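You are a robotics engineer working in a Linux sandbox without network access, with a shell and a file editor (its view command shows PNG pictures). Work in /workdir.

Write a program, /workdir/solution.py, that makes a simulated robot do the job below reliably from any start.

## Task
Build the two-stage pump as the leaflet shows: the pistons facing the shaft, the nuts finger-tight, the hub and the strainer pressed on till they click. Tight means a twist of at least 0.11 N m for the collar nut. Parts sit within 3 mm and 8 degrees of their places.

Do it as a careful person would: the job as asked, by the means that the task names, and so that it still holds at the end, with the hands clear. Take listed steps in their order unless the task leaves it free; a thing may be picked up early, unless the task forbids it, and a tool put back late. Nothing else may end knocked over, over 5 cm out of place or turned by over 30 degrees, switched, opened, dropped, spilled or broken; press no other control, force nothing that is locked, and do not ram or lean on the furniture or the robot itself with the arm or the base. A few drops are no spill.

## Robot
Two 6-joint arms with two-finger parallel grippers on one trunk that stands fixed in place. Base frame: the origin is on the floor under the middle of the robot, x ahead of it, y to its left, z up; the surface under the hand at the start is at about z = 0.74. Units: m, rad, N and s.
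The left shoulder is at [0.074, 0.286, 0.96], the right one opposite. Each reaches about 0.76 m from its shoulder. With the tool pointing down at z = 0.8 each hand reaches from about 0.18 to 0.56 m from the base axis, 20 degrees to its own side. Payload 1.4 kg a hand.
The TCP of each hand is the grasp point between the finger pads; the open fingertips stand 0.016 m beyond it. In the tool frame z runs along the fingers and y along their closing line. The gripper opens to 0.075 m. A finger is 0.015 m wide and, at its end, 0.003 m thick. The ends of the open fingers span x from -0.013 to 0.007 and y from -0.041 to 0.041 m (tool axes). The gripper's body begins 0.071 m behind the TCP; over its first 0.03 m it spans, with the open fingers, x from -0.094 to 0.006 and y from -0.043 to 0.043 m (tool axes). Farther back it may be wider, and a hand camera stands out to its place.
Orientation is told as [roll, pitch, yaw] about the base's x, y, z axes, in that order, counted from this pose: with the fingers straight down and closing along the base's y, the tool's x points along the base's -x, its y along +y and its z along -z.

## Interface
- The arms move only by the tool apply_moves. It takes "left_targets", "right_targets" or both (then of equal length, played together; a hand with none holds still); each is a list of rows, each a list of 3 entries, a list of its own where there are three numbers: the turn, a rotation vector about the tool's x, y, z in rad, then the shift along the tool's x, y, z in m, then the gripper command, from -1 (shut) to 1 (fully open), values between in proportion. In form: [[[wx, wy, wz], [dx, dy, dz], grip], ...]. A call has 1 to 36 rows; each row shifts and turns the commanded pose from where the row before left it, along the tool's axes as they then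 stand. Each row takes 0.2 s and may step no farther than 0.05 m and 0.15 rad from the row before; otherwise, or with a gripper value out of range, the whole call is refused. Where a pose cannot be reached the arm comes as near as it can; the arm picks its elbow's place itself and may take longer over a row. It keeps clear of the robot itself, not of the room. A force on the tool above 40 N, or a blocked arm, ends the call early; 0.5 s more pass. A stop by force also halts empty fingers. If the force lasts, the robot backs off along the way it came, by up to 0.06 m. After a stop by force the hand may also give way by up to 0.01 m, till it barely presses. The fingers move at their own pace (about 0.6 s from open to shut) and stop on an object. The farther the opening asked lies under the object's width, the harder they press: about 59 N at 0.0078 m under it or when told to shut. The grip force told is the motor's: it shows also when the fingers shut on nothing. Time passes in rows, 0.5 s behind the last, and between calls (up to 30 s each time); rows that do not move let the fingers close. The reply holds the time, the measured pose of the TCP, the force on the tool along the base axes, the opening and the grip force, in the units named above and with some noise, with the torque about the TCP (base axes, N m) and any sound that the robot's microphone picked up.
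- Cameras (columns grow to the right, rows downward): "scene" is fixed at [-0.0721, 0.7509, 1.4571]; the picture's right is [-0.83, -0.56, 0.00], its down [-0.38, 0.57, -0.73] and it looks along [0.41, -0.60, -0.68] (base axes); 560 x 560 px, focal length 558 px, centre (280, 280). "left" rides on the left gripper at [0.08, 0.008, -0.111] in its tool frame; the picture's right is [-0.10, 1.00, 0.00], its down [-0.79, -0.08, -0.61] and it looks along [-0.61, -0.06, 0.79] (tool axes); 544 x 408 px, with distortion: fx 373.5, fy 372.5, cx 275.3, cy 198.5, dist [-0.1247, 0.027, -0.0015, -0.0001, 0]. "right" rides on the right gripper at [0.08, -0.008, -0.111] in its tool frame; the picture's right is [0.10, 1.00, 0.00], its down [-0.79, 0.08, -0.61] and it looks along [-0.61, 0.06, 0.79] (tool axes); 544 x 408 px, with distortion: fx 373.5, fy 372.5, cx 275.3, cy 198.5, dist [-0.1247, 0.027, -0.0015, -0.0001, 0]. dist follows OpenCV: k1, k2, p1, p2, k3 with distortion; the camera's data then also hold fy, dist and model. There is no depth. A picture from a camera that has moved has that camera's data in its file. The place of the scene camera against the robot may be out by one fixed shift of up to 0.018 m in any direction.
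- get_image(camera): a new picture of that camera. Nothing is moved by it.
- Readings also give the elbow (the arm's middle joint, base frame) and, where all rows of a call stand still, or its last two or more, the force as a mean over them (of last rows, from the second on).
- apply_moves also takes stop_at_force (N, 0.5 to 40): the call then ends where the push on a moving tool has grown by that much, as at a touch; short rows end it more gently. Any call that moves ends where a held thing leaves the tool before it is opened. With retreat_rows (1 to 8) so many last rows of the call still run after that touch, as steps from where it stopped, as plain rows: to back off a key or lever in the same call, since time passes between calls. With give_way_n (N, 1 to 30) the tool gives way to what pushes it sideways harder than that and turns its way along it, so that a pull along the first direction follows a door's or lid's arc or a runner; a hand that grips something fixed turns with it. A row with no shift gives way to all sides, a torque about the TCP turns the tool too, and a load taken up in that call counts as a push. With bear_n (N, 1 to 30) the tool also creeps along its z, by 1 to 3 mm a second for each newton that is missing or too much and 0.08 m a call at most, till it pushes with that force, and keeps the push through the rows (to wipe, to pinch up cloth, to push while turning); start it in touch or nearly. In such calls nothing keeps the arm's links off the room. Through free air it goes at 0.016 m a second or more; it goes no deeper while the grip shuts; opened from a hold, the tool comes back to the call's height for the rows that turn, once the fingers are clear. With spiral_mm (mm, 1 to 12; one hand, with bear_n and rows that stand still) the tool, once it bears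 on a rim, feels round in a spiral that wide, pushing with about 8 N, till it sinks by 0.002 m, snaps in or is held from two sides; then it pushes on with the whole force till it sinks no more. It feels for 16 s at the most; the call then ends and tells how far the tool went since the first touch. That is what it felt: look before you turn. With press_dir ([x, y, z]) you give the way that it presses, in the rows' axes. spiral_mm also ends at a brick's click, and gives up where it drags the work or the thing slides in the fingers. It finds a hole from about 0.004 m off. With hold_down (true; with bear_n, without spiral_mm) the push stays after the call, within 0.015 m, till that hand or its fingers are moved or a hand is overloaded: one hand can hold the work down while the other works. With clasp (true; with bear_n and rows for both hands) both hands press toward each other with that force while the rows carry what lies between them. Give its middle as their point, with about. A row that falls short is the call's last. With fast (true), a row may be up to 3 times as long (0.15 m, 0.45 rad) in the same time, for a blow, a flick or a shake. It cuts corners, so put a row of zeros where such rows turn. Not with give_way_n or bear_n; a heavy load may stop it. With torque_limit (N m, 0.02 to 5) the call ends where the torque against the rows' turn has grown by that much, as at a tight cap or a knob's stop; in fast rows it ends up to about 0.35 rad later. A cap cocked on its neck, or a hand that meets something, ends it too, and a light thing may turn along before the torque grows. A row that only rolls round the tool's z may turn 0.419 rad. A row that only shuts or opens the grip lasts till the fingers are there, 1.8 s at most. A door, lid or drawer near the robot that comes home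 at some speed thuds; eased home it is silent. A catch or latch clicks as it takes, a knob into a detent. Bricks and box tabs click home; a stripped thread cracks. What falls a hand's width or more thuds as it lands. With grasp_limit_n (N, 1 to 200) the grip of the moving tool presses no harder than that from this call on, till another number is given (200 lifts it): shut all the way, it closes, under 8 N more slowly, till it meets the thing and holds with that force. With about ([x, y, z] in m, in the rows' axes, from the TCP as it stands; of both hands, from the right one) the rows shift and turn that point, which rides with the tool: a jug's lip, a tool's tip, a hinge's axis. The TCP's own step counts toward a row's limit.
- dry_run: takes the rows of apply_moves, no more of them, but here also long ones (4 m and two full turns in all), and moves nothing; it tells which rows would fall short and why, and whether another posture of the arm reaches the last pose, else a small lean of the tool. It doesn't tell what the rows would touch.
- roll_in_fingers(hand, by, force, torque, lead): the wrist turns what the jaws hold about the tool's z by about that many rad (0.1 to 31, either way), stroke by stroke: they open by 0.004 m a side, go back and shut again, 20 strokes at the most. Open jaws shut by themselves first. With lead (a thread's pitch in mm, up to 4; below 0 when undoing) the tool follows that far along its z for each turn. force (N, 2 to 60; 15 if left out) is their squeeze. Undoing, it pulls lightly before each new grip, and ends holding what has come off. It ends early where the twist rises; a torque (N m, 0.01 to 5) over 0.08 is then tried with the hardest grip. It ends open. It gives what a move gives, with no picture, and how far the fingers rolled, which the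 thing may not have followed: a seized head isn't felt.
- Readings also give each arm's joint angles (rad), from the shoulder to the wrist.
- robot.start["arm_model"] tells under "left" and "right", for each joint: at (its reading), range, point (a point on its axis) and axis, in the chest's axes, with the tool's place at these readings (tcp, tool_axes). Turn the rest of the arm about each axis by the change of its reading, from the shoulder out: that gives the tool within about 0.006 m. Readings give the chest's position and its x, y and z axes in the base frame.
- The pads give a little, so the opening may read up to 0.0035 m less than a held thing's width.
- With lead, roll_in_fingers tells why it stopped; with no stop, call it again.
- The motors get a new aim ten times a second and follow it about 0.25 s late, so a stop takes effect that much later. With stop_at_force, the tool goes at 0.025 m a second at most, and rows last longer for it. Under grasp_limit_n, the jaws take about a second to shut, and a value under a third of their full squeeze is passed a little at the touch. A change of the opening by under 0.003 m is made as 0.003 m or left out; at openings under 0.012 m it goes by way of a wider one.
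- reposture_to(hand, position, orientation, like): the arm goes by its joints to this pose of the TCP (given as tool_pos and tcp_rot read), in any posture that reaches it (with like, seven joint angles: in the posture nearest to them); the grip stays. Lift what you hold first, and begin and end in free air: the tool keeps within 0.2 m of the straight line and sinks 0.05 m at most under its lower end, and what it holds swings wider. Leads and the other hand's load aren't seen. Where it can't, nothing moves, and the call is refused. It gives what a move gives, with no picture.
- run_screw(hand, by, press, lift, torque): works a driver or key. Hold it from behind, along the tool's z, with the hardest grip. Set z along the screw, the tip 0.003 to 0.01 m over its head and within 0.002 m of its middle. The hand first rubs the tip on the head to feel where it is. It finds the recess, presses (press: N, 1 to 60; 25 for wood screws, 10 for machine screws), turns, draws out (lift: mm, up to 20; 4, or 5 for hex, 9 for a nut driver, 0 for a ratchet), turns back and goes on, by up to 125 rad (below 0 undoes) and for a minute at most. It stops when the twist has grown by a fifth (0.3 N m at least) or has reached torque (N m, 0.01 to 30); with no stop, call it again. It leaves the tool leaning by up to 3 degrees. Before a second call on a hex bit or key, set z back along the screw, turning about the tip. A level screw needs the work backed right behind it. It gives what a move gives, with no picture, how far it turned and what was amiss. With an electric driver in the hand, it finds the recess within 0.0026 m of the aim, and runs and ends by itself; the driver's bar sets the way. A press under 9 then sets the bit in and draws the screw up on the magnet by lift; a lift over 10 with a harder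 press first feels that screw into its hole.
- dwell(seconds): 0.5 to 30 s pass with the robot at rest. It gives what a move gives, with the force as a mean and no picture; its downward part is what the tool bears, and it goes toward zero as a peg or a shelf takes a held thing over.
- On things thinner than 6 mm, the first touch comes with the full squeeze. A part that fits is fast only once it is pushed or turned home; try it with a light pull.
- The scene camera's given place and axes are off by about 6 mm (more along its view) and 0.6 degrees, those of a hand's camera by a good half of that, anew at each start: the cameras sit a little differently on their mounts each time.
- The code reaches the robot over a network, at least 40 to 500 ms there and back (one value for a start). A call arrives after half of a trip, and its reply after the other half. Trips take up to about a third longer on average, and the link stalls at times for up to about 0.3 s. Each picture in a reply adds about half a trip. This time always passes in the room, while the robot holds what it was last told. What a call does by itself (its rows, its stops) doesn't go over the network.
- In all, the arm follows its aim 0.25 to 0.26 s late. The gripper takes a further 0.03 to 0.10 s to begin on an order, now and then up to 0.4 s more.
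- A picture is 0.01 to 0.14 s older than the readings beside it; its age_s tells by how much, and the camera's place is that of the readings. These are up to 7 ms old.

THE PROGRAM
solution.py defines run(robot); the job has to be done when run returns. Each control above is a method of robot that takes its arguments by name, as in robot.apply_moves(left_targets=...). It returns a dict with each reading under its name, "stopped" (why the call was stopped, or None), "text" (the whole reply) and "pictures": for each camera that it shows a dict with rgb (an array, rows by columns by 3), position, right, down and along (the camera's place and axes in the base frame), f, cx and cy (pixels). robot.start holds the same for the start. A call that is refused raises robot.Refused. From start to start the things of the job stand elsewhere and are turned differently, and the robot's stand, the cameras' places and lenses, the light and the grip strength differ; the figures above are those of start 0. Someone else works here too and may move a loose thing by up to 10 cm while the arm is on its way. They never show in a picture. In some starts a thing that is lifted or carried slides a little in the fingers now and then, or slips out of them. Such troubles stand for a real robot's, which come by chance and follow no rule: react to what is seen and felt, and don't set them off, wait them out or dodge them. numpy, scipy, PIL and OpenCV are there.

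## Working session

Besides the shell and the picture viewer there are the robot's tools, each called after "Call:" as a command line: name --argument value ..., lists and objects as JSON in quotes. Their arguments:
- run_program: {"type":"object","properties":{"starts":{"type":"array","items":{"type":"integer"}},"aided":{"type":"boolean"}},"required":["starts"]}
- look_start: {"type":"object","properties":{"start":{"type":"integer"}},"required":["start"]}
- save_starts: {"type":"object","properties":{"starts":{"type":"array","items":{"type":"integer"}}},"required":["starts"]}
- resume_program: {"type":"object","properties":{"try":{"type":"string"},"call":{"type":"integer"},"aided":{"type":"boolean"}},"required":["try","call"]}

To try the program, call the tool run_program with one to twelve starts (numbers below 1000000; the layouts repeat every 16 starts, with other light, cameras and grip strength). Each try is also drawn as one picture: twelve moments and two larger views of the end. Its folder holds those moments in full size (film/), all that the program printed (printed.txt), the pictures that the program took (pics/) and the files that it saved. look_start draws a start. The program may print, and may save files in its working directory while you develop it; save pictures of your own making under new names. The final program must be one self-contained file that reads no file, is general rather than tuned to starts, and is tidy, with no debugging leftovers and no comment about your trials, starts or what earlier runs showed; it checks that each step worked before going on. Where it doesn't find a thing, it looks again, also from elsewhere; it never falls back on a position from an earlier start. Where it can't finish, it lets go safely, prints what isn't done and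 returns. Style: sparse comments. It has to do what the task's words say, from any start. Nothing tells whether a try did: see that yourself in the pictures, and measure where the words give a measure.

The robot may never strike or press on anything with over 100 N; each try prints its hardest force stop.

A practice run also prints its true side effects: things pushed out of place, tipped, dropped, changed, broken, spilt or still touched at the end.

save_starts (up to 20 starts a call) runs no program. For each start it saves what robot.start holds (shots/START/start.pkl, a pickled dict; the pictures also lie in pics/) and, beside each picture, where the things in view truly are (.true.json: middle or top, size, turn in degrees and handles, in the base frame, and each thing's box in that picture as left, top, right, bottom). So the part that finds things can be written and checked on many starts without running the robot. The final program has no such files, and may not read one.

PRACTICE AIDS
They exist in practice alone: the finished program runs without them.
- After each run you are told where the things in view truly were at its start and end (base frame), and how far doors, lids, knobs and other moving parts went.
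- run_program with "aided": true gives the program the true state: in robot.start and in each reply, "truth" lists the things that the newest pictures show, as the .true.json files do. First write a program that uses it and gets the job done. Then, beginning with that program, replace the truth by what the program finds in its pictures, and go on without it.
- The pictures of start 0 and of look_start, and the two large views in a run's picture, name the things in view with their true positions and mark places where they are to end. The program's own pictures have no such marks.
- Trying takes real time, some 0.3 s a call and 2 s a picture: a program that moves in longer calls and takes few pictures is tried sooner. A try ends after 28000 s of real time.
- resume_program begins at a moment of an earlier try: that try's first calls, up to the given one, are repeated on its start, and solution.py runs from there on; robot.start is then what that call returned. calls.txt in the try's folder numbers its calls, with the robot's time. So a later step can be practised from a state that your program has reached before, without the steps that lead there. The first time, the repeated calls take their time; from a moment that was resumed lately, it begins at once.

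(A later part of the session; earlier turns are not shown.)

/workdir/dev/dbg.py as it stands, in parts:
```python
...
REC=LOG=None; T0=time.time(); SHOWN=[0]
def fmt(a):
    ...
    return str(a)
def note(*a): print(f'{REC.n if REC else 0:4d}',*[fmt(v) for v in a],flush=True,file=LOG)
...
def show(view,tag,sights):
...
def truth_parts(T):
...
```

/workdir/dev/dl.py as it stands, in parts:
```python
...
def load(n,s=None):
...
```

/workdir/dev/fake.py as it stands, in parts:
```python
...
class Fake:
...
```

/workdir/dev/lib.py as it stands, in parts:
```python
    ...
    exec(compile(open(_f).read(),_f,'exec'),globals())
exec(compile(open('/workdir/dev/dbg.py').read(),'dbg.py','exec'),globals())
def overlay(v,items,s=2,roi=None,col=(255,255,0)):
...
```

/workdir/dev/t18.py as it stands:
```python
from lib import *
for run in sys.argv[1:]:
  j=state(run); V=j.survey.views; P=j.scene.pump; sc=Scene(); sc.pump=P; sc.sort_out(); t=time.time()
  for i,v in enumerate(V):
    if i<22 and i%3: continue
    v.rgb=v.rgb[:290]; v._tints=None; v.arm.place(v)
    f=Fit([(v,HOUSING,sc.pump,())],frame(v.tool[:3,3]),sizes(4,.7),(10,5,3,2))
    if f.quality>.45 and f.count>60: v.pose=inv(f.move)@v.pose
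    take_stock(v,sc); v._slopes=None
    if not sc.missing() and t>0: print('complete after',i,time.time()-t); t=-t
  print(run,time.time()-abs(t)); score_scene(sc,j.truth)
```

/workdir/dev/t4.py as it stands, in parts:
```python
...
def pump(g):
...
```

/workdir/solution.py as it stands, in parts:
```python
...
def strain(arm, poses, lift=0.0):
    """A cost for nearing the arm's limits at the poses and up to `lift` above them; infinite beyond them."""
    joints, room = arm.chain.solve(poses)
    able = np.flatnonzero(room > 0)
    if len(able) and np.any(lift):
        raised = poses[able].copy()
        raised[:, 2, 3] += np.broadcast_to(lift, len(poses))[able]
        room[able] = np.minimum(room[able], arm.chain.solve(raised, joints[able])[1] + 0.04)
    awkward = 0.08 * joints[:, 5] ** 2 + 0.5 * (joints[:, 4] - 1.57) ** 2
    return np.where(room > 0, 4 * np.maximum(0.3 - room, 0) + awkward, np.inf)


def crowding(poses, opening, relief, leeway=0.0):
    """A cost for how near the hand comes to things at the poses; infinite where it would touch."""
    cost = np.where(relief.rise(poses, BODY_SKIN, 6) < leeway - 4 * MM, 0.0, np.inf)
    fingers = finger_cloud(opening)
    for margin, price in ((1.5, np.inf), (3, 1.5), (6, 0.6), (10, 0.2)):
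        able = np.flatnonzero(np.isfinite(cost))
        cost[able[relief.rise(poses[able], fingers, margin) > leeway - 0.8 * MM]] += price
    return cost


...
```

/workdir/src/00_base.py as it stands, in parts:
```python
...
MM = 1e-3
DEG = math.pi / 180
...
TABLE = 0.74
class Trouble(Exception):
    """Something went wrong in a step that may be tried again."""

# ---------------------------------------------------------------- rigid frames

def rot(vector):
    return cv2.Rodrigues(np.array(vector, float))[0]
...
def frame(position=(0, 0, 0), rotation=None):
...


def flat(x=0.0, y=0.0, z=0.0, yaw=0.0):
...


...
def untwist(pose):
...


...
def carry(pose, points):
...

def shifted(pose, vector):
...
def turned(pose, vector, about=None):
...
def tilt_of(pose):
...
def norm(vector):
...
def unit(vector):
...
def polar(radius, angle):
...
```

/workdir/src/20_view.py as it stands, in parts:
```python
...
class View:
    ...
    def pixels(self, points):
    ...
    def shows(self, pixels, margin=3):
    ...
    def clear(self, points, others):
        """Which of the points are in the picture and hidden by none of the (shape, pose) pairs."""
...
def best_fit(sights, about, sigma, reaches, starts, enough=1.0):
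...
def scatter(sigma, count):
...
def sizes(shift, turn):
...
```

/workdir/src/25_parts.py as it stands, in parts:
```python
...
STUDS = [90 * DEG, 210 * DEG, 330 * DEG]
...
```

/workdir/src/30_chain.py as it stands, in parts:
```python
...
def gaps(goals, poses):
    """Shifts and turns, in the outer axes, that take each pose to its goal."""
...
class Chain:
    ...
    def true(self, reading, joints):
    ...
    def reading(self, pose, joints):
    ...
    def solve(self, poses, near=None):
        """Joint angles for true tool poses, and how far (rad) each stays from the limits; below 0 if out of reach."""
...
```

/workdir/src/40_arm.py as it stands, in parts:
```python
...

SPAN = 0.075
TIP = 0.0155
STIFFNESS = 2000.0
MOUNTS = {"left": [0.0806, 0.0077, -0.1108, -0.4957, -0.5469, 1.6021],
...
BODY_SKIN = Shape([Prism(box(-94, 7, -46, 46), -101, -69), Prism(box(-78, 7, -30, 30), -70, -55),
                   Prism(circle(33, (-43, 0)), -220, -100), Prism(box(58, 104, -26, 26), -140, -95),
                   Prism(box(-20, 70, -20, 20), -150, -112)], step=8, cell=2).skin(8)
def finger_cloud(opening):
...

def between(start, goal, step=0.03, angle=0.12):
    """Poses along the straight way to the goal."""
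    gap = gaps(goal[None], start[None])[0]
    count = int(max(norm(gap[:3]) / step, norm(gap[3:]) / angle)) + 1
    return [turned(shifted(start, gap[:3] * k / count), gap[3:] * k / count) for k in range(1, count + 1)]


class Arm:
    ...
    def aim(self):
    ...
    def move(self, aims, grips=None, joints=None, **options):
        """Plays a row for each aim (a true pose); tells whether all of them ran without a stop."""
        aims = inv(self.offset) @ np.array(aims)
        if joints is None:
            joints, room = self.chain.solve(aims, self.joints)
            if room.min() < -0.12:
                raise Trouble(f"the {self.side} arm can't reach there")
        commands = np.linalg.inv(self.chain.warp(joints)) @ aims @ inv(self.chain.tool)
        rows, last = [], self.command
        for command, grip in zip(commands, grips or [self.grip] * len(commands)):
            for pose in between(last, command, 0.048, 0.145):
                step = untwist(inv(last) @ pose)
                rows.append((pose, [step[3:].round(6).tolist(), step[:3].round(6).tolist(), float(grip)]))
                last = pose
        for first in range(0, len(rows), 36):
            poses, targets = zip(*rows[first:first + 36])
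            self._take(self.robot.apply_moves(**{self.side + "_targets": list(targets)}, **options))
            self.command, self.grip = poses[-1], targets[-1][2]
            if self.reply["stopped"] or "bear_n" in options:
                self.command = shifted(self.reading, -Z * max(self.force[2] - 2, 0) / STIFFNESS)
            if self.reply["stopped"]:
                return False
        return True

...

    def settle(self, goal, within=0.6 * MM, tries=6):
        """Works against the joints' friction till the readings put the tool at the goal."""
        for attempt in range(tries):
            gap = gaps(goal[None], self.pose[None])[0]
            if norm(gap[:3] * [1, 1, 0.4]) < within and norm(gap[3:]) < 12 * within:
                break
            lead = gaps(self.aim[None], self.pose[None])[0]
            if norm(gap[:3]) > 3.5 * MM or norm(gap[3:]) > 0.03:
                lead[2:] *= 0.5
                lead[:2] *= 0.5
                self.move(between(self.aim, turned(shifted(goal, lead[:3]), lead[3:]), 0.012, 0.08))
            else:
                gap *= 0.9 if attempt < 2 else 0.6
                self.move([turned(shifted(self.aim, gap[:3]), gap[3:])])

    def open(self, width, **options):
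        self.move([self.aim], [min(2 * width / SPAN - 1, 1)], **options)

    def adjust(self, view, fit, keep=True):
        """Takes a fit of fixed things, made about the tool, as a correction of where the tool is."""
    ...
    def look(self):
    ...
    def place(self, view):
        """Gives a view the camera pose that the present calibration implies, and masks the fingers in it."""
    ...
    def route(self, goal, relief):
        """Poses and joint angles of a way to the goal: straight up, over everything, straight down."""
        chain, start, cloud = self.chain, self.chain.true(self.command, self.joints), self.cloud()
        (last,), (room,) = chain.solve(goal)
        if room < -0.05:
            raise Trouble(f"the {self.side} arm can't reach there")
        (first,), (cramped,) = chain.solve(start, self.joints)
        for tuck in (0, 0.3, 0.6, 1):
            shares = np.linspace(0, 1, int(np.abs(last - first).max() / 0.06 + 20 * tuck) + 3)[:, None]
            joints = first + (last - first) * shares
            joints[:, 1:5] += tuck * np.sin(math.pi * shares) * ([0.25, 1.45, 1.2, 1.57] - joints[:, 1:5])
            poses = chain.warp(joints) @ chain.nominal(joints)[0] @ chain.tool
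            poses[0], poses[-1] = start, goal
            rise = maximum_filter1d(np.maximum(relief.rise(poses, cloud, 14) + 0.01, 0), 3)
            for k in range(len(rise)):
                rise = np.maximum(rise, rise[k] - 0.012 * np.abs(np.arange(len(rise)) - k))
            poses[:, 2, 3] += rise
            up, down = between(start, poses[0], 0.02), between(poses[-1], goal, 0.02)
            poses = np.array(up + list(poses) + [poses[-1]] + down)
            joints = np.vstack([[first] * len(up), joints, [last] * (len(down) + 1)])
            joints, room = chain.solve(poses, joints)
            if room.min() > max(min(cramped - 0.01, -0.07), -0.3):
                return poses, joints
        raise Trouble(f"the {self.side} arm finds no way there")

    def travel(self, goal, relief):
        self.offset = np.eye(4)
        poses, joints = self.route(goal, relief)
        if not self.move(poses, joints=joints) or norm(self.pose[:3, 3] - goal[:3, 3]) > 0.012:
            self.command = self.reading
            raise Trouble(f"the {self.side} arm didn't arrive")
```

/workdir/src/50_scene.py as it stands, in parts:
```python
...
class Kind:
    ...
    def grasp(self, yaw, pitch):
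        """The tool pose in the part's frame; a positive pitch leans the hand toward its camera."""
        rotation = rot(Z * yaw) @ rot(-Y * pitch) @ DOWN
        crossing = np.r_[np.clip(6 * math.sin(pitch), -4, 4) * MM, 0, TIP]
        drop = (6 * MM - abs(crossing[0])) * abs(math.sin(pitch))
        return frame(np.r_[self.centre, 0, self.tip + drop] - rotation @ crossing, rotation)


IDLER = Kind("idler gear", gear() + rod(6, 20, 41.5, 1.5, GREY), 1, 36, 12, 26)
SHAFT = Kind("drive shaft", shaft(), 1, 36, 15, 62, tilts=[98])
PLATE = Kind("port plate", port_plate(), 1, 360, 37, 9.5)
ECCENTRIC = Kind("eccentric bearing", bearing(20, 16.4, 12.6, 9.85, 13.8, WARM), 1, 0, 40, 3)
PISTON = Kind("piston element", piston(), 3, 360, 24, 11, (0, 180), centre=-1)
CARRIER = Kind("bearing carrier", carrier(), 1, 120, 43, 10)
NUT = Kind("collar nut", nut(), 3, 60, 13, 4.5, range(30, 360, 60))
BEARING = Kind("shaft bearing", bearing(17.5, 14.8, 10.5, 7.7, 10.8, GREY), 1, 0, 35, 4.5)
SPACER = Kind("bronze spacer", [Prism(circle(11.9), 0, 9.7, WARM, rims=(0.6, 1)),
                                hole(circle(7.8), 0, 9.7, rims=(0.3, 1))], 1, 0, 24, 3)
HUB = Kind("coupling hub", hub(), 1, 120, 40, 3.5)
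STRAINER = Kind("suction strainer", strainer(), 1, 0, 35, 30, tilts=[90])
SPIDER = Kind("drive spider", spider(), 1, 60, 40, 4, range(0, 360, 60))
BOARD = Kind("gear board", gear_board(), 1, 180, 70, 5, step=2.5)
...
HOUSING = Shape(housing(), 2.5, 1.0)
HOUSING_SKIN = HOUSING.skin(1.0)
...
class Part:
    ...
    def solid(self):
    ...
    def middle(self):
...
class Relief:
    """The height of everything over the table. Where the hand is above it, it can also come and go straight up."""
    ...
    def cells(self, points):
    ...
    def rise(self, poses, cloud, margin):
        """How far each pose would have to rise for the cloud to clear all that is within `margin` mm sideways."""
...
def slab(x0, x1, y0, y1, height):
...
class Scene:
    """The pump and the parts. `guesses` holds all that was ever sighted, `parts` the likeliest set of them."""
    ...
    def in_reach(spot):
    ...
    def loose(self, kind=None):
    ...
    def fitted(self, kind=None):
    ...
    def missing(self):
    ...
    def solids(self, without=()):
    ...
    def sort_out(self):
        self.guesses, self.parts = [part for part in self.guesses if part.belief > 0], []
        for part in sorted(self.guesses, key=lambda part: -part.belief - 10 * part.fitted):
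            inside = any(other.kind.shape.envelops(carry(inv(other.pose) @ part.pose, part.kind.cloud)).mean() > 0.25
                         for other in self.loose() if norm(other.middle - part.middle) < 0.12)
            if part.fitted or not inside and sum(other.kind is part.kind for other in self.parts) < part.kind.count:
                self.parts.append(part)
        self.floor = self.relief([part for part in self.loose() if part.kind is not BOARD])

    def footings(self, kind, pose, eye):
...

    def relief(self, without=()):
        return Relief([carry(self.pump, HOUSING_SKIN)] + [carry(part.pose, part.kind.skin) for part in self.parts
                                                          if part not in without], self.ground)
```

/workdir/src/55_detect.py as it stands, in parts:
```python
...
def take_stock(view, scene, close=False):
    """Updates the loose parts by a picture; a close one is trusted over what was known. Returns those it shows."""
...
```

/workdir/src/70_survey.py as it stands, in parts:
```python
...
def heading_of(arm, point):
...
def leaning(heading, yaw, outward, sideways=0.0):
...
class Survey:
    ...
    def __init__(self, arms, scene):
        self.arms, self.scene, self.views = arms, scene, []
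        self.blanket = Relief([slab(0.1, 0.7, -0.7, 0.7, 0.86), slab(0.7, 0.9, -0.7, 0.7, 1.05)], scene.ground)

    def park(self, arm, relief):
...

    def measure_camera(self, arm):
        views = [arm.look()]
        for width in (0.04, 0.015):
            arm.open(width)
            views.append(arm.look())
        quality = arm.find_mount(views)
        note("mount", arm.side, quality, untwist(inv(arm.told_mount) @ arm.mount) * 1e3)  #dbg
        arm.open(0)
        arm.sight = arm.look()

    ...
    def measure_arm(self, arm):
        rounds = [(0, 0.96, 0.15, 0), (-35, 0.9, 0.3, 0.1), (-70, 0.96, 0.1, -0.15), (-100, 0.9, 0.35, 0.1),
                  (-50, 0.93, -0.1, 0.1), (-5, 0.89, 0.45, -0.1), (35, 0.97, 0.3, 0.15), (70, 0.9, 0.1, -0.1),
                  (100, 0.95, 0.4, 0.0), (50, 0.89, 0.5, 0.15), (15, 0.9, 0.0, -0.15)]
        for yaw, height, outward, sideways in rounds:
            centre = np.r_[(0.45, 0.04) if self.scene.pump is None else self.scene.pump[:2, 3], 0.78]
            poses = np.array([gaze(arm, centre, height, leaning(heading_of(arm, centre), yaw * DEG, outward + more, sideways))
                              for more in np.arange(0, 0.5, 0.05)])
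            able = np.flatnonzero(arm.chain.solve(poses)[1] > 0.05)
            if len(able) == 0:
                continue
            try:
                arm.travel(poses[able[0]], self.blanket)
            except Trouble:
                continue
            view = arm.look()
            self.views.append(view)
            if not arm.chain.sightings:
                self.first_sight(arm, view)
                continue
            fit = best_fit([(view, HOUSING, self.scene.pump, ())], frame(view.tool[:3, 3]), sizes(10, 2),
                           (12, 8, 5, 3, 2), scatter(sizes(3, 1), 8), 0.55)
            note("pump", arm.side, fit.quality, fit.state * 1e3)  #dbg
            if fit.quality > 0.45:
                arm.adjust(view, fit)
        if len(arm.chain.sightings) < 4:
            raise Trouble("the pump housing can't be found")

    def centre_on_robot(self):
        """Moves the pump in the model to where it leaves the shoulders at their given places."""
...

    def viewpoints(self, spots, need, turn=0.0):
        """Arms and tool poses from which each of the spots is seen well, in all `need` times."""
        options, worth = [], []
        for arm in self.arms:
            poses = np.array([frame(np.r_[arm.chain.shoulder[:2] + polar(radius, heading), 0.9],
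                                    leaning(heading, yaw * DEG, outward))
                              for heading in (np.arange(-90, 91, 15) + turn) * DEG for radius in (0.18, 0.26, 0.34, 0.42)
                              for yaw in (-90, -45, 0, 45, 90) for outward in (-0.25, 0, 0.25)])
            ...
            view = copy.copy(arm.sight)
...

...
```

```bash
cd /workdir
python - <<'E'
s=open('src/50_scene.py').read()
s=s.replace("crossing = np.r_[np.clip(6 * math.sin(pitch), -4, 4) * MM, 0, TIP]","crossing = np.r_[np.clip(6 * math.sin(pitch), -4, 4) * MM, 0, TIP - max(abs(pitch) - 0.7, 0) * 8 * MM]")
s=s.replace('''        self.floor = self.relief([part for part in self.loose() if part.kind is not BOARD])
''','''        self.floor = Relief(self.skins([part for part in self.loose() if part.kind is not BOARD]), self.ground)
''')
s=s[:s.index("    def relief(self, without=()):")]+'''    def skins(self, without):
        return [carry(self.pump, HOUSING_SKIN)] + [carry(part.pose, part.kind.skin) for part in self.parts
                                                   if part not in without]

    def relief(self, without=()):
        """All that is known, with a ramp behind it where the leaflet may lean."""
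        relief = Relief(self.skins(without), self.ground)
        xs, ys = (Relief.CORNER[k] + Relief.CELL * np.arange(Relief.SIZE[k]) for k in (0, 1))
        foot = np.where(np.abs(ys - self.pump[1, 3]) < 0.4, max(0.6, self.pump[0, 3] + 0.16), 0.8)
        for part in self.loose():
            beside = np.abs(ys - part.middle[1]) < 0.12
            foot[beside] = np.maximum(foot[beside], part.middle[0] + part.kind.radius + 0.025)
        relief.heights = np.maximum(relief.heights, np.clip(TABLE + 1.7 * (xs[:, None] - foot), 0, 1.03), dtype=np.float32)
        return relief

    def free_spots(self, part):
        """Places well clear of everything else, within the patch of table on which things were found."""
        grid = np.mgrid[0.2:0.6:0.02, -0.5:0.5:0.02].reshape(2, -1).T
        grid = grid[(grid @ self.patch[:, :2].T + self.patch[:, 2] < -part.kind.radius / 2).all(1)]
        relief = self.relief([part])
        room = cv2.distanceTransform((relief.heights < TABLE + MM).astype(np.uint8), cv2.DIST_L2, 5) * Relief.CELL
        room = room[relief.cells(grid)] - part.kind.radius
        return grid[room > 0.022], room[room > 0.022]
'''
open('src/50_scene.py','w').write(s)

s=open('src/40_arm.py').read()
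s=s.replace("SPAN = 0.075\n","SPAN = 0.075\nMARGIN, HEADROOM = 10, 8 * MM\n")
s=s.replace("np.abs(last - first).max() / 0.06 + 20 * tuck","np.abs(last - first).max() / 0.09 + 14 * tuck")
s=s.replace("relief.rise(poses, cloud, 14) + 0.01, 0)","relief.rise(poses, cloud, MARGIN) + HEADROOM, 0)")
s=s.replace("rise[k] - 0.012 * np.abs","rise[k] - 0.02 * np.abs")
a=s.index("    def settle("); b=s.index("    def open(")
s=s[:a]+'''    def gap(self, goal):
        return gaps(goal[None], self.pose[None])[0]

    def nudge(self, goal, gain=1.0, **options):
        """Moves the command by what the readings say is still missing to the goal."""
        gap = self.gap(goal) * gain
        if self.force[2] > 7 and "stop_at_force" not in options:
            gap[2] = max(gap[2], 0)
        return self.move(between(self.aim, turned(shifted(self.aim, gap[:3]), gap[3:]), 0.008, 0.08), **options)

    def settle(self, goal, within=0.6 * MM, tries=5):
        """Works against the joints' friction till the readings put the tool at the goal."""
        for attempt in range(tries):
            gap = self.gap(goal)
            if norm(gap[:3] * [1, 1, 0.4]) < within and norm(gap[3:]) < 15 * within:
                break
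            self.nudge(goal, 0.9 if attempt < 2 else 0.6)

    def press(self, force, rows=1, **options):
        """Lets the tool creep straight down till it bears with that force."""
        way = self.aim[:3, :3].T @ -Z
        return self.move([self.aim] * rows, bear_n=force, press_dir=way.round(5).tolist(), **options)

    def relax(self):
        self.move([shifted(self.aim, Z * max(self.pose[2, 3] - self.aim[2, 3], 0))])

'''+s[b:]
s=s.replace('''        self.move([self.aim], [min(2 * width / SPAN - 1, 1)], **options)
''','''        self.move([self.aim], [grip_for(width)], **options)
''')
s=s.replace('''def between(''','''def grip_for(width):
    return min(2 * width / SPAN - 1, 1)


def between(''')
s=s.replace('''        if not self.move(poses, joints=joints) or norm(self.pose[:3, 3] - goal[:3, 3]) > 0.012:
            self.command = self.reading
''','''        if self.move(poses, joints=joints) and norm(self.gap(goal)[:3]) > 0.012:
            self.move([self.aim] * 3)
        if self.reply["stopped"] or norm(self.gap(goal)[:3]) > 0.025:
            self.command = self.reading
''')
s=s.replace('''            if self.reply["stopped"] or "bear_n" in options:''','''            dbg_lead(self)  #dbg
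            if self.reply["stopped"] or "bear_n" in options:''')
open('src/40_arm.py','w').write(s)
open('dev/dbg.py','a').write('''
def dbg_lead(arm):
    if REC: CALLS.write('      lead %s\\n'%fmt(gaps(arm.command[None],arm.reading[None])[0]*1e3))
''')

s=open('src/70_survey.py').read()
s=s.replace("self.arms, self.scene, self.views = arms, scene, []","self.arms, self.scene, self.views, self.round = arms, scene, [], 0")
s=s.replace("slab(0.7, 0.9, -0.7, 0.7, 1.05)]","slab(0.66, 0.9, -0.7, 0.7, 0.95),\n                               slab(0.71, 0.9, -0.7, 0.7, 1.05)]")
s=s.replace('''        rounds = [(0, 0.96, 0.15, 0), (-35, 0.9, 0.3, 0.1), (-70, 0.96, 0.1, -0.15), (-100, 0.9, 0.35, 0.1),
                  (-50, 0.93, -0.1, 0.1), (-5, 0.89, 0.45, -0.1), (35, 0.97, 0.3, 0.15), (70, 0.9, 0.1, -0.1),
                  (100, 0.95, 0.4, 0.0), (50, 0.89, 0.5, 0.15), (15, 0.9, 0.0, -0.15)]''','''        rounds = [(0, 0.96, 0.15, 0), (-45, 0.89, 0.45, 0.1), (-90, 0.95, 0.1, -0.12), (-50, 0.9, -0.1, 0.12),
                  (-5, 0.89, 0.4, -0.12), (40, 0.97, 0.35, 0.15), (90, 0.9, 0.2, -0.05), (35, 0.9, 0.0, -0.12)]''')
a=s.index("    def viewpoints("); 
s=s[:a]+'''    def worth(self, view, spots):
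        """How well a view shows each of the spots."""
        rays = view.pose[:3, 3] - spots
        seen = view.shows(view.pixels(spots + 0.02 * np.array([X, Y, -X, -Y, 2 * Z])[:, None])).all(0)
        seen &= view.clear(spots, [(HOUSING, self.scene.pump)])
        return seen * np.minimum(1, (0.31 / norm(rays)) ** 2 * unit(rays)[:, 2] / 0.8) * (norm(rays) < 0.4)

    def viewpoints(self, spots, need):
        """Arms and tool poses that show each of the spots as well as it needs."""
        options, worth = [], []
        for arm in self.arms:
            poses = np.array([frame(np.r_[arm.chain.shoulder[:2] + polar(radius, heading), 0.91],
                                    leaning(heading, yaw * DEG, outward))
                              for heading in (np.arange(-90, 91, 15) + 6 * self.round % 15) * DEG
                              for radius in (0.2, 0.27, 0.34, 0.41, 0.48)
                              for yaw in np.arange(-80, 81, 40) + 17 * self.round % 40 - 17 for outward in (-0.25, 0, 0.25)])
            view = copy.copy(arm.sight)
            for pose in poses[(self.blanket.rise(poses, hand_cloud(0), MARGIN) < -0.01) & (strain(arm, poses) < 0.9)]:
                view.pose = pose @ arm.mount
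                options.append((arm, pose))
                worth.append(self.worth(view, spots))
        worth, chosen = np.array(worth), []
        while (gain := np.minimum(worth, need).sum(1)).max() > 0.012 * len(spots):
            chosen.append(options[gain.argmax()])
            need = np.maximum(need - worth[gain.argmax()], 0)
            worth[gain.argmax()] = 0
        note("views", len(chosen), need.mean(), (need > 0.3).mean())  #dbg
        return sorted(chosen, key=lambda option: abs(heading_of(option[0], option[1][:, 3]) + option[0].side_sign * 2))

    def locate(self, arm, view, shift=3, turn=1):
        """Corrects the tool's pose by the pump, if the view shows enough of it."""
        scene = self.scene
        marks = [(HOUSING, scene.pump)] + [part.solid for kind in (PLATE, CARRIER) for part in scene.fitted(kind)]
        others = self.nearby(arm, view)
        sights = [(view, shape, pose, [other for other in others if other[1] is not pose]) for shape, pose in marks]
        sigma = sizes(shift, turn)
        fit = best_fit(sights, frame(view.tool[:3, 3]), sigma, (9, 4, 2), scatter(sigma * 0.6, 4), 0.5)
        note("  pump", fit.quality, fit.count, fit.state * 1e3, fit.spread * 1e3)  #dbg
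        found = fit.quality > 0.42 and fit.weakest > 0.25 and fit.count > 60
        if found:
            arm.adjust(view, fit)
        show(view, "pump", sights)  #dbg
        return found

    def nearby(self, arm, view, without=()):
        """The solids that may hide something in this arm's view."""
        held = [(arm.load.kind.shape, view.tool @ arm.hold)] if arm.load and arm.load not in without else []
        return held + [solid for solid in self.scene.solids([arm.load, *without])
                       if norm(solid[1][:2, 3] - view.tool[:2, 3]) < 0.16 + solid[0].radius]

    def tour(self, spots, need, done):
        """Looks over the spots till `done()` says that it is enough."""
        chosen = self.viewpoints(spots, need)
        self.round += 1
        for arm in sorted(self.arms, key=lambda arm: -sum(owner is arm for owner, _ in chosen)):
            for pose in (pose for owner, pose in chosen if owner is arm and not done()):
                try:
                    self.make_way(arm, self.blanket)
                    arm.travel(pose, self.blanket)
                except Trouble as trouble:
                    note(trouble)  #dbg
                    continue
                view = arm.look()
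                if view.shows(view.pixels(self.scene.pump[:3, 3]), 20):
                    self.locate(arm, view)
                take_stock(view, self.scene)
                show(view, "stock", [(view, *part.solid, ()) for part in self.scene.loose()])  #dbg
        return done()

    def spots(self, centre=(0.44, 0.03), span=(0.24, 0.53)):
        grid = np.mgrid[-span[0]:span[0]:0.025, -span[1]:span[1]:0.025].reshape(2, -1).T + centre
        grid = grid[[self.scene.in_reach(spot) for spot in grid]]
        return np.c_[grid, self.scene.floor.heights[self.scene.floor.cells(grid)] + 0.012]

    def find_parts(self):
        scene, spots = self.scene, self.spots()
        need = np.full(len(spots), 0.75)
        while self.views:
            view = self.views.pop()
            view.arm.place(view)
            if len(self.views) % 2 and self.locate(view.arm, view):
                take_stock(view, scene)
                need = np.maximum(need - self.worth(view, spots) * 0.7, 0)
        for _ in range(3):
            if self.tour(spots, need, lambda: not scene.missing()):
                break
            note("missing", [kind.name for kind in scene.missing()])  #dbg
            need = np.full(len(spots), 0.9)
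        corners = carry(scene.pump, HOUSING.hull)[:, :2]
        scene.patch = ConvexHull(np.vstack([corners] + [part.middle[:2] for part in scene.parts])).equations

    def search(self, kind, place):
        """Looks for a part that has gone: first around its last place, then everywhere."""
        def done():
            return any(part.belief > 0.5 for part in self.scene.loose(kind))

        for spots in (self.spots(place[:2], (0.13, 0.13)), self.spots(), self.spots()):
            if done() or self.tour(spots, np.full(len(spots), 1.3), done):
                return
        raise Failure(f"no {kind.name} can be found")

    def calibrate(self):
        for arm in self.arms:
            self.park(arm, self.blanket)
            self.measure_camera(arm)
        for arm in self.arms:
            self.make_way(arm, self.blanket)
            self.measure_arm(arm)
        for _ in range(3):
            self.centre_on_robot()
        self.scene.sort_out()
        note("pump at", untwist(self.scene.pump), [arm.chain.errors * 1e3 for arm in self.arms])  #dbg
'''
s=s.replace("abs(heading_of(option[0], option[1][:, 3]) + option[0].side_sign * 2)","-heading_of(option[0], option[1][:, 3]) * option[0].chain.shoulder[1]")
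s=s.replace('''    def measure_camera(''','''    def make_way(self, arm, relief):
        for other in self.arms:
            if other is not arm:
                self.park(other, relief)

    def measure_camera(''')
s=s.replace('''raise Trouble("the pump housing can't be found")''','''raise Failure("the pump housing can't be found")''')
open('src/70_survey.py','w').write(s)
s=open('src/00_base.py').read()
s=s.replace('''

# ---------------------------------------------------------------- rigid''','''

class Failure(Exception):
    """The job can't go on."""


# ---------------------------------------------------------------- rigid''')
open('src/00_base.py','w').write(s)
E
cat > src/60_plan.py <<'E'
# ---------------------------------------------------------------- choosing arm, grasp and pose

PITCHES = np.array([0, 7, 14, 20, 26, 32, 40, -12, -24]) * DEG
SLACK = 4.5 * MM


class Seat:
    """Where a part belongs. On its way down it has to find a hole or pin `mouth` mm above the goal; the hand may
    let go up to `leeway` mm short of it, and a push fit takes `press` N."""

    def __init__(self, kind, goals, mouth, leeway=0, press=0):
        self.kind, self.goals, self.mouth, self.leeway, self.press = kind, np.array(goals), mouth * MM, leeway * MM, press


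class Plan:
    def __init__(self, cost, arm, part, grasp, goal, final):
        self.cost, self.arm, self.part, self.grasp, self.goal, self.final = cost, arm, part, grasp, goal, final


def grasps_of(kind, pose):
    """The tool poses, in the part's frame, at which the fingers close level on it, and how awkward each is."""
    if tilt_of(pose) < 0.5:
        pairs = [(yaw, pitch) for pitch in PITCHES for yaw in kind.yaws]
    else:
        under = math.atan2(-pose[2, 1], -pose[2, 0])
        leans = np.arange(38, 100, 4) * DEG
        pairs = [(under, lean) for lean in leans] + [(under + math.pi, -lean) for lean in leans]
    return np.array([kind.grasp(*pair) for pair in pairs])


def lean_cost(poses):
    pitch = np.arcsin(np.clip(-poses[:, 2, 0], -1, 1))
    return np.where(pitch < -0.02, 0.3 + np.abs(pitch / (40 * DEG)) ** 1.5, np.abs(pitch / (28 * DEG)) ** 2.5)


def strain(arm, poses, lift=0.0):
    """A cost for nearing the arm's limits at the poses and up to `lift` above them; infinite beyond them."""
    joints, room = arm.chain.solve(poses)
    able = np.flatnonzero(room > 0)
    if len(able) and np.any(lift):
        raised = poses[able].copy()
        raised[:, 2, 3] += np.broadcast_to(lift, len(poses))[able]
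        room[able] = np.minimum(room[able], arm.chain.solve(raised, joints[able])[1] + 0.03)
    awkward = 0.08 * joints[:, 5] ** 2 + 0.5 * (joints[:, 4] - 1.57) ** 2
    return np.where(room > 0, 4 * np.maximum(0.3 - room, 0) + awkward, np.inf)


def crowding(poses, opening, relief, leeway=0.0):
    """A cost for how near the hand comes to things at the poses; infinite where it would touch."""
    cost = np.where(relief.rise(poses, BODY_SKIN, 6) < leeway - 4 * MM, 0.0, np.inf)
    fingers = finger_cloud(opening)
    for margin, price in ((1.5, np.inf), (3, 1.5), (6, 0.6), (10, 0.2)):
        able = np.flatnonzero(np.isfinite(cost))
        cost[able[relief.rise(poses[able], fingers, margin) > leeway - 0.8 * MM]] += price
    return cost


def hand_cloud(opening):
    return np.vstack([finger_cloud(opening), BODY_SKIN])


def pose_costs(arm, kind, places, grasps, others, leeway=0.0):
    """For each place of a part (rows) and each grasp (columns), the cost of having the hand there."""
    poses = (places[:, None] @ grasps).reshape(-1, 4, 4)
    cost = np.full(len(poses), np.inf)
    heading = np.arctan2(*(poses[:, :2, 3] - arm.chain.shoulder[:2]).T[::-1])
    able = np.flatnonzero((poses[:, 2, 2] < -0.4) & ((polar(1.0, heading) * poses[:, :2, 1] @ [0, 0] + 1) > 0)
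                          & (np.cos(np.arctan2(-poses[:, 0, 1], poses[:, 1, 1]) - heading) > -0.55))
    lift = np.repeat(others.rise(places, kind.cloud, MARGIN), len(grasps))[able]
    cost[able] = strain(arm, poses[able], np.maximum(lift, kind.height - kind.tip) + HEADROOM) + lean_cost(poses[able])
    able = np.flatnonzero(np.isfinite(cost))
    cost[able] += crowding(poses[able], kind.width + 2 * SLACK, others, leeway)
    return cost.reshape(len(places), len(grasps))


class Planner:
    def __init__(self, arms, scene):
        self.arms, self.scene, self.failed = arms, scene, []

    def picks(self, arm, part, others):
        grasps = grasps_of(part.kind, part.pose)
        cost = pose_costs(arm, part.kind, part.pose[None], grasps, others)[0]
        for plan in self.failed:
            if plan.arm is arm and plan.part.kind is part.kind and norm(plan.part.middle - part.middle) < 0.03:
                cost += 1.5 * (norm(gaps(grasps, plan.grasp[None])[:, 3:]) < 0.5)
        order = np.argsort(cost)[:np.isfinite(cost).sum()]
        return grasps[order], cost[order]

    def move(self, part, goals, extra=0.0, leeway=0.0, most=200):
        """The cheapest way to take the part to one of the goals, each of which has its own extra cost."""
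        others, plans = self.scene.relief([part]), []
        for arm in self.arms:
            grasps, picks = (column[:most] for column in self.picks(arm, part, others))
            if len(grasps) and len(goals):
                cost = pose_costs(arm, part.kind, goals, grasps, others, leeway) + picks + np.reshape(extra, (-1, 1))
                goal, grasp = np.unravel_index(cost.argmin(), cost.shape)
                plans.append(Plan(cost.min(), arm, part, grasps[grasp], goals[goal], False))
        return min((plan for plan in plans if plan.cost < np.inf), key=lambda plan: plan.cost, default=None)

    def stands(self, part):
        """Upright poses on free table, with a cost for each."""
        spots, room = self.scene.free_spots(part)
        reach = norm(spots[:, None] - [arm.chain.shoulder[:2] for arm in self.arms])
        cost = 20 * np.maximum(0.06 - room, 0) + 5 * np.abs(reach - 0.36).min(1) + norm(spots - part.middle[:2]) / 2
        chosen = []
        for bias in (0, 8 * np.maximum(reach.max(1) - 0.42, 0), 4 * norm(spots - part.middle[:2])):
            for _ in range(min(4, len(spots))):
                chosen.append(np.argmin(cost + bias + 9 * (norm(spots[:, None] - spots[chosen]) < 0.05).any(1)))
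        yaws = np.arange(0, 360, 30) * DEG
        return (np.array([flat(*spots[k], TABLE, yaw) for k in chosen for yaw in yaws]).reshape(-1, 4, 4),
                np.repeat(cost[chosen], len(yaws)))

    def staged(self, part, seat):
        """The cheapest way to stand the part where it can be taken well for its seat."""
        kind, others = part.kind, self.scene.relief([part])
        stands, cost = self.stands(part)
        rest = np.full(len(stands), np.inf)
        grasps = grasps_of(kind, np.eye(4))
        for arm in self.arms:
            seating = pose_costs(arm, kind, seat.goals, grasps, others, seat.leeway).min(0)
            best = np.argsort(seating)[:16]
            if len(stands):
                rest = np.minimum(rest, (pose_costs(arm, kind, stands, grasps[best], others) + seating[best]).min(1))
        best = np.argsort(cost + rest)[:min(70, np.isfinite(rest).sum())]
        return self.move(part, stands[best], (cost + rest)[best], most=32)

    def clearing(self, part):
        """The cheapest way to set aside a neighbour that keeps the hand off the part."""
        plans = []
        for other in self.scene.loose():
            if other is not part and other.kind is not BOARD and norm(other.middle - part.middle) < 0.17:
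                then = min(min(self.picks(arm, part, self.scene.relief([part, other]))[1], default=np.inf) for arm in self.arms)
                if then < np.inf:
                    stands, cost = self.stands(other)
                    far = norm(stands[:, :2, 3] - part.middle[:2]) > 0.15
                    plans.append(self.move(other, stands[far], cost[far] + then, most=24))
        return min(filter(None, plans), key=lambda plan: plan.cost, default=None)

    def choose(self, seat):
        """The next move toward filling the seat."""
        parts = self.scene.loose(seat.kind)
        plans = list(filter(None, (self.move(part, seat.goals, leeway=seat.leeway) for part in parts)))
        for plan in plans:
            plan.final = True
        for detour, price in ((lambda part: self.staged(part, seat), 2.0), (self.clearing, 4.0)):
            if not any(plan.cost < price + 2 for plan in plans):
                for plan in filter(None, map(detour, parts)):
                    plan.cost += price
                    plans.append(plan)
        if not plans:
            raise Trouble(f"no way is found to take the {seat.kind.name}")
        return min(plans, key=lambda plan: plan.cost)
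E
sed -i 's/ & ((polar(1.0, heading) \* poses\[:, :2, 1\] @ \[0, 0\] + 1) > 0)$//' src/60_plan.py
cat > dev/t19.py <<'E'
from fake import *
import json
P=pickle.load(open('/workdir/tmp/pumps.pkl','rb'))
A=lambda step,end=360:np.arange(0,end,step)*DEG
for n in map(int,sys.argv[1:]):
    r=Fake(n); arms=[Arm(r,s) for s in('left','right')]; sc=Scene(); sc.pump=flat(*P[n][:2,3],TABLE); O=sc.on_pump
    T={(t['name'],tuple(t['centre'])):t for f in glob.glob(f'../shots/{n}/pics/*.true.json') for t in json.load(open(f))['things']}
    sc.guesses=truth_parts([t for t in T.values() if t['name']!='gear board'])+[Part(BOARD,O(0,190,0))]; sc.sort_out()
    sc.patch=ConvexHull(np.vstack([carry(sc.pump,HOUSING.hull)[:,:2]]+[p.middle[:2] for p in sc.parts])).equations
    pl=Planner(arms,sc); t=time.time()
    seats=[Seat(IDLER,[O(0,-30,21,a) for a in A(30)],15),Seat(SHAFT,[O(0,0,21,a) for a in A(36)],15),Seat(PLATE,[O(0,0,45.8)],49),Seat(ECCENTRIC,[O(1.5,0,63.6,a) for a in A(30)],13)]
    seats+=[Seat(PISTON,[O(*polar(47,a),52.8,a)],42) for a in STUDS[::-1]]+[Seat(CARRIER,[O(0,0,78.7,a) for a in A(120)],17)]+[Seat(NUT,[O(*polar(47,s),86,a) for a in A(20)],9) for s in STUDS]
    seats+=[Seat(BEARING,[O(0,0,86.3,a) for a in A(30)],22,9),Seat(SPACER,[O(0,0,97.2,a) for a in A(30)],11),Seat(HUB,[O(0,0,107,a) for a in A(30)],14),Seat(STRAINER,[O(-88,0,32.6,a) for a in A(30)],13),Seat(SPIDER,[O(0,0,120,a) for a in A(60)],12,9)]
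    out=[]
    for seat in seats:
        s=seat.kind.name.split()[-1][:3]+' '
        for _ in range(4):
            try: p=pl.choose(seat)
            except Trouble as e: s+='NONE' if sc.loose(seat.kind) else '-'; q=(sc.loose(seat.kind)+[Part(seat.kind,0)])[0]; q.pose=seat.goals[0]; q.fitted=True; sc.guesses+=[q]*(q not in sc.guesses); sc.sort_out(); break
            s+='%s%.1f%s%d'%('' if p.part.kind is seat.kind else '('+p.part.kind.name+')',p.cost,p.arm.side[0],round(math.asin(-(p.goal@p.grasp)[2,0])/DEG))+('' if p.final else '>')
            p.part.pose=p.goal; p.part.fitted=p.final; sc.sort_out()
            if p.final: break
        out.append(s)
    print(n,'%.0fs'%(time.time()-t),', '.join(out),flush=True)
E
cd dev; mv ../src/80_job.py ../tmp/old_job.py; echo "class Job: pass" > ../src/80_job.py; export OMP_NUM_THREADS=1 OPENBLAS_NUM_THREADS=1; (python t19.py 0 1 2 3 4 5 6 7 > ../tmp/p1.txt 2>&1 & python t19.py 8 9 10 11 12 13 14 15 > ../tmp/p2.txt 2>&1; wait); cat ../tmp/p1.txt ../tmp/p2.txt
```

```text
0 7s gea 0.1l7, sha 0.2l7, pla 0.8l7, bea 0.3l7, ele 0.9l20, ele 1.7r26, ele 6.0l20>0.4l7, car 0.4l14, nut 1.1l20, nut 1.0r14, nut 5.2r40, bea 1.9r26, spa 2.1r26, hub 0.4l14, str 0.1l7, spi NONE
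1 3s gea 1.5r14, sha 0.4l14, pla 0.4l7, bea 0.4r14, ele 1.0r14, ele 0.1r7, ele 2.0l20, car 0.1l7, nut 0.2l0, nut 0.3r7, nut 0.5l7, bea 0.6r14, spa 0.6r14, hub 1.7r26, str 0.4l14, spi 0.4r14
2 4s gea 0.4r14, sha 1.7l26, pla 0.6l14, bea 0.7l14, ele 0.9l20, ele 0.5r14, ele 2.7r0>0.2l7, car 0.4l14, nut 0.3l7, nut 0.6r14, nut 2.6r26, bea 1.7r26, spa 1.1r20, hub 1.1r20, str 0.1l7, spi 1.3r20
3 4s gea 0.0r0, sha 2.6l26, pla 0.3l7, bea 0.3r7, ele 0.4r7, ele 0.1r7, ele 0.2l7, car 0.1l7, nut 0.2l0, nut 0.2r0, nut 1.0r14, bea 2.7l26, spa 0.3r7, hub 0.4r14, str 2.2l26, spi 0.3r7
4 5s gea 0.2l7, sha 0.3l7, pla 0.6l14, bea 0.9l20, ele 0.8l14, ele 0.3l7, ele 2.8r26, car 2.5l26, nut 1.5l20, nut 0.4r7, nut 1.8l20, bea 0.4l14, spa 2.0r20, hub 0.9r20, str NONE, spi 0.9r20
5 4s gea 0.1l7, sha 0.1l7, pla 0.9l14, bea 0.2r7, ele 0.3r7, ele 3.5r-12>0.3r7, ele -, car 0.2l7, nut 0.6r7, nut 0.6r0, nut -, bea 0.1r7, spa 0.3r7, hub 0.2r7, str 0.1l7, spi 0.4l14
6 8s gea 0.9l14, sha 1.7l26, pla 1.2l20, bea 0.9l20, ele 3.9r0>1.7l26, ele 0.6l14, ele 3.0r0>0.7l14, car 1.7l26, nut 0.6l14, nut 1.1r20, nut 3.0r32, bea 2.4r26, spa 2.5r26, hub 0.9l20, str 4.9l-66, spi 3.1r32
7 5s gea 1.0r7, sha 3.4r26, pla 3.3l32, bea 0.4r14, ele 1.6r20, ele 0.1r7, ele 2.4r20, car 2.8l32, nut 1.1r20, nut 0.6r14, nut NONE, bea 1.3r20, spa 0.6r14, hub 0.7r14, str 0.1r0, spi NONE
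8 11s gea 0.1l7, sha 0.4l14, pla 0.7l14, bea NONE, ele 0.9l20, ele 0.1l7, ele 0.6l14, car NONE, nut 1.6l20, nut 3.9r32, nut NONE, bea 3.3r20>0.4l14, spa 2.9r0>0.6l14, hub 2.8l32, str 0.1l7, spi 5.4r32>0.4l14
9 6s gea 0.9l20, sha 0.1l7, pla 0.5l7, bea 1.7l26, ele 1.3l14, ele 0.2l7, ele 2.5r0>0.2l7, car 0.9l20, nut 0.3l7, nut 0.4l7, nut NONE, bea 0.5l14, spa 2.0r26, hub 2.0r26, str 4.2l-66, spi 0.7l14
10 8s gea 0.9l14, sha 3.7l32, pla 1.9l-12, bea 2.1l26, ele 1.7l26, ele 2.2r20, ele 3.0r0>0.8l14, car 0.9l20, nut 2.7r0>0.6l14, nut 3.2r32, nut NONE, bea 0.9l20, spa 2.7r26, hub 3.0r32, str 0.1l7, spi 2.9r32
11 6s gea 0.0r0, sha 5.3r-66, pla 0.7l14, bea 1.1r20, ele 0.7r14, ele 0.6r14, ele 0.5r14, car 0.3l7, nut 0.6r14, nut 0.3r0, nut 1.4r20, bea 0.4r14, spa 0.4l7, hub 0.4r14, str 0.1r0, spi 1.5r0
12 29s gea NONE, sha (suction strainer)4.3l0>NONE, pla 1.6l20, bea NONE, ele (collar nut)4.1r0>(collar nut)4.1r0>(bronze spacer)4.1r0>(bronze spacer)4.1r0>, ele 0.3r7, ele 3.2r26, car 1.3l20, nut 0.6l14, nut 0.4r7, nut 1.7r20, bea 0.9r20, spa 1.1r20, hub 0.9r20, str 0.1l7, spi 1.3r20
13 5s gea 0.8l14, sha 0.3l7, pla 0.6l14, bea 0.9r20, ele 0.5l14, ele 0.3r7, ele 2.6r26, car 0.4l14, nut 0.3l7, nut 0.3l7, nut 1.5r20, bea 0.9r20, spa 5.1r40, hub 0.9r20, str 0.1r7, spi 0.9r20
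14 4s gea 0.9l20, sha 0.1l7, pla 0.5l7, bea 0.1l7, ele 0.6l14, ele 0.4r14, ele 3.0r0>0.2l7, car 0.1l7, nut 0.4l7, nut 0.6r14, nut 1.4r20, bea 0.4l14, spa 0.3l7, hub 0.1l7, str 0.1l7, spi 1.2r20
15 16s gea 5.0l40, sha (piston element)4.4r0>(piston element)4.4r0>(piston element)4.3r0>(piston element)4.3r0>, pla 1.1l20, bea 0.1r7, ele 2.4r7, ele 0.1r7, ele 3.0r0>0.8r14, car 0.9l20, nut 0.6r14, nut 0.3r7, nut NONE, bea 0.9r20, spa 0.9r20, hub 0.4r14, str 0.2r0, spi 0.4r14
```

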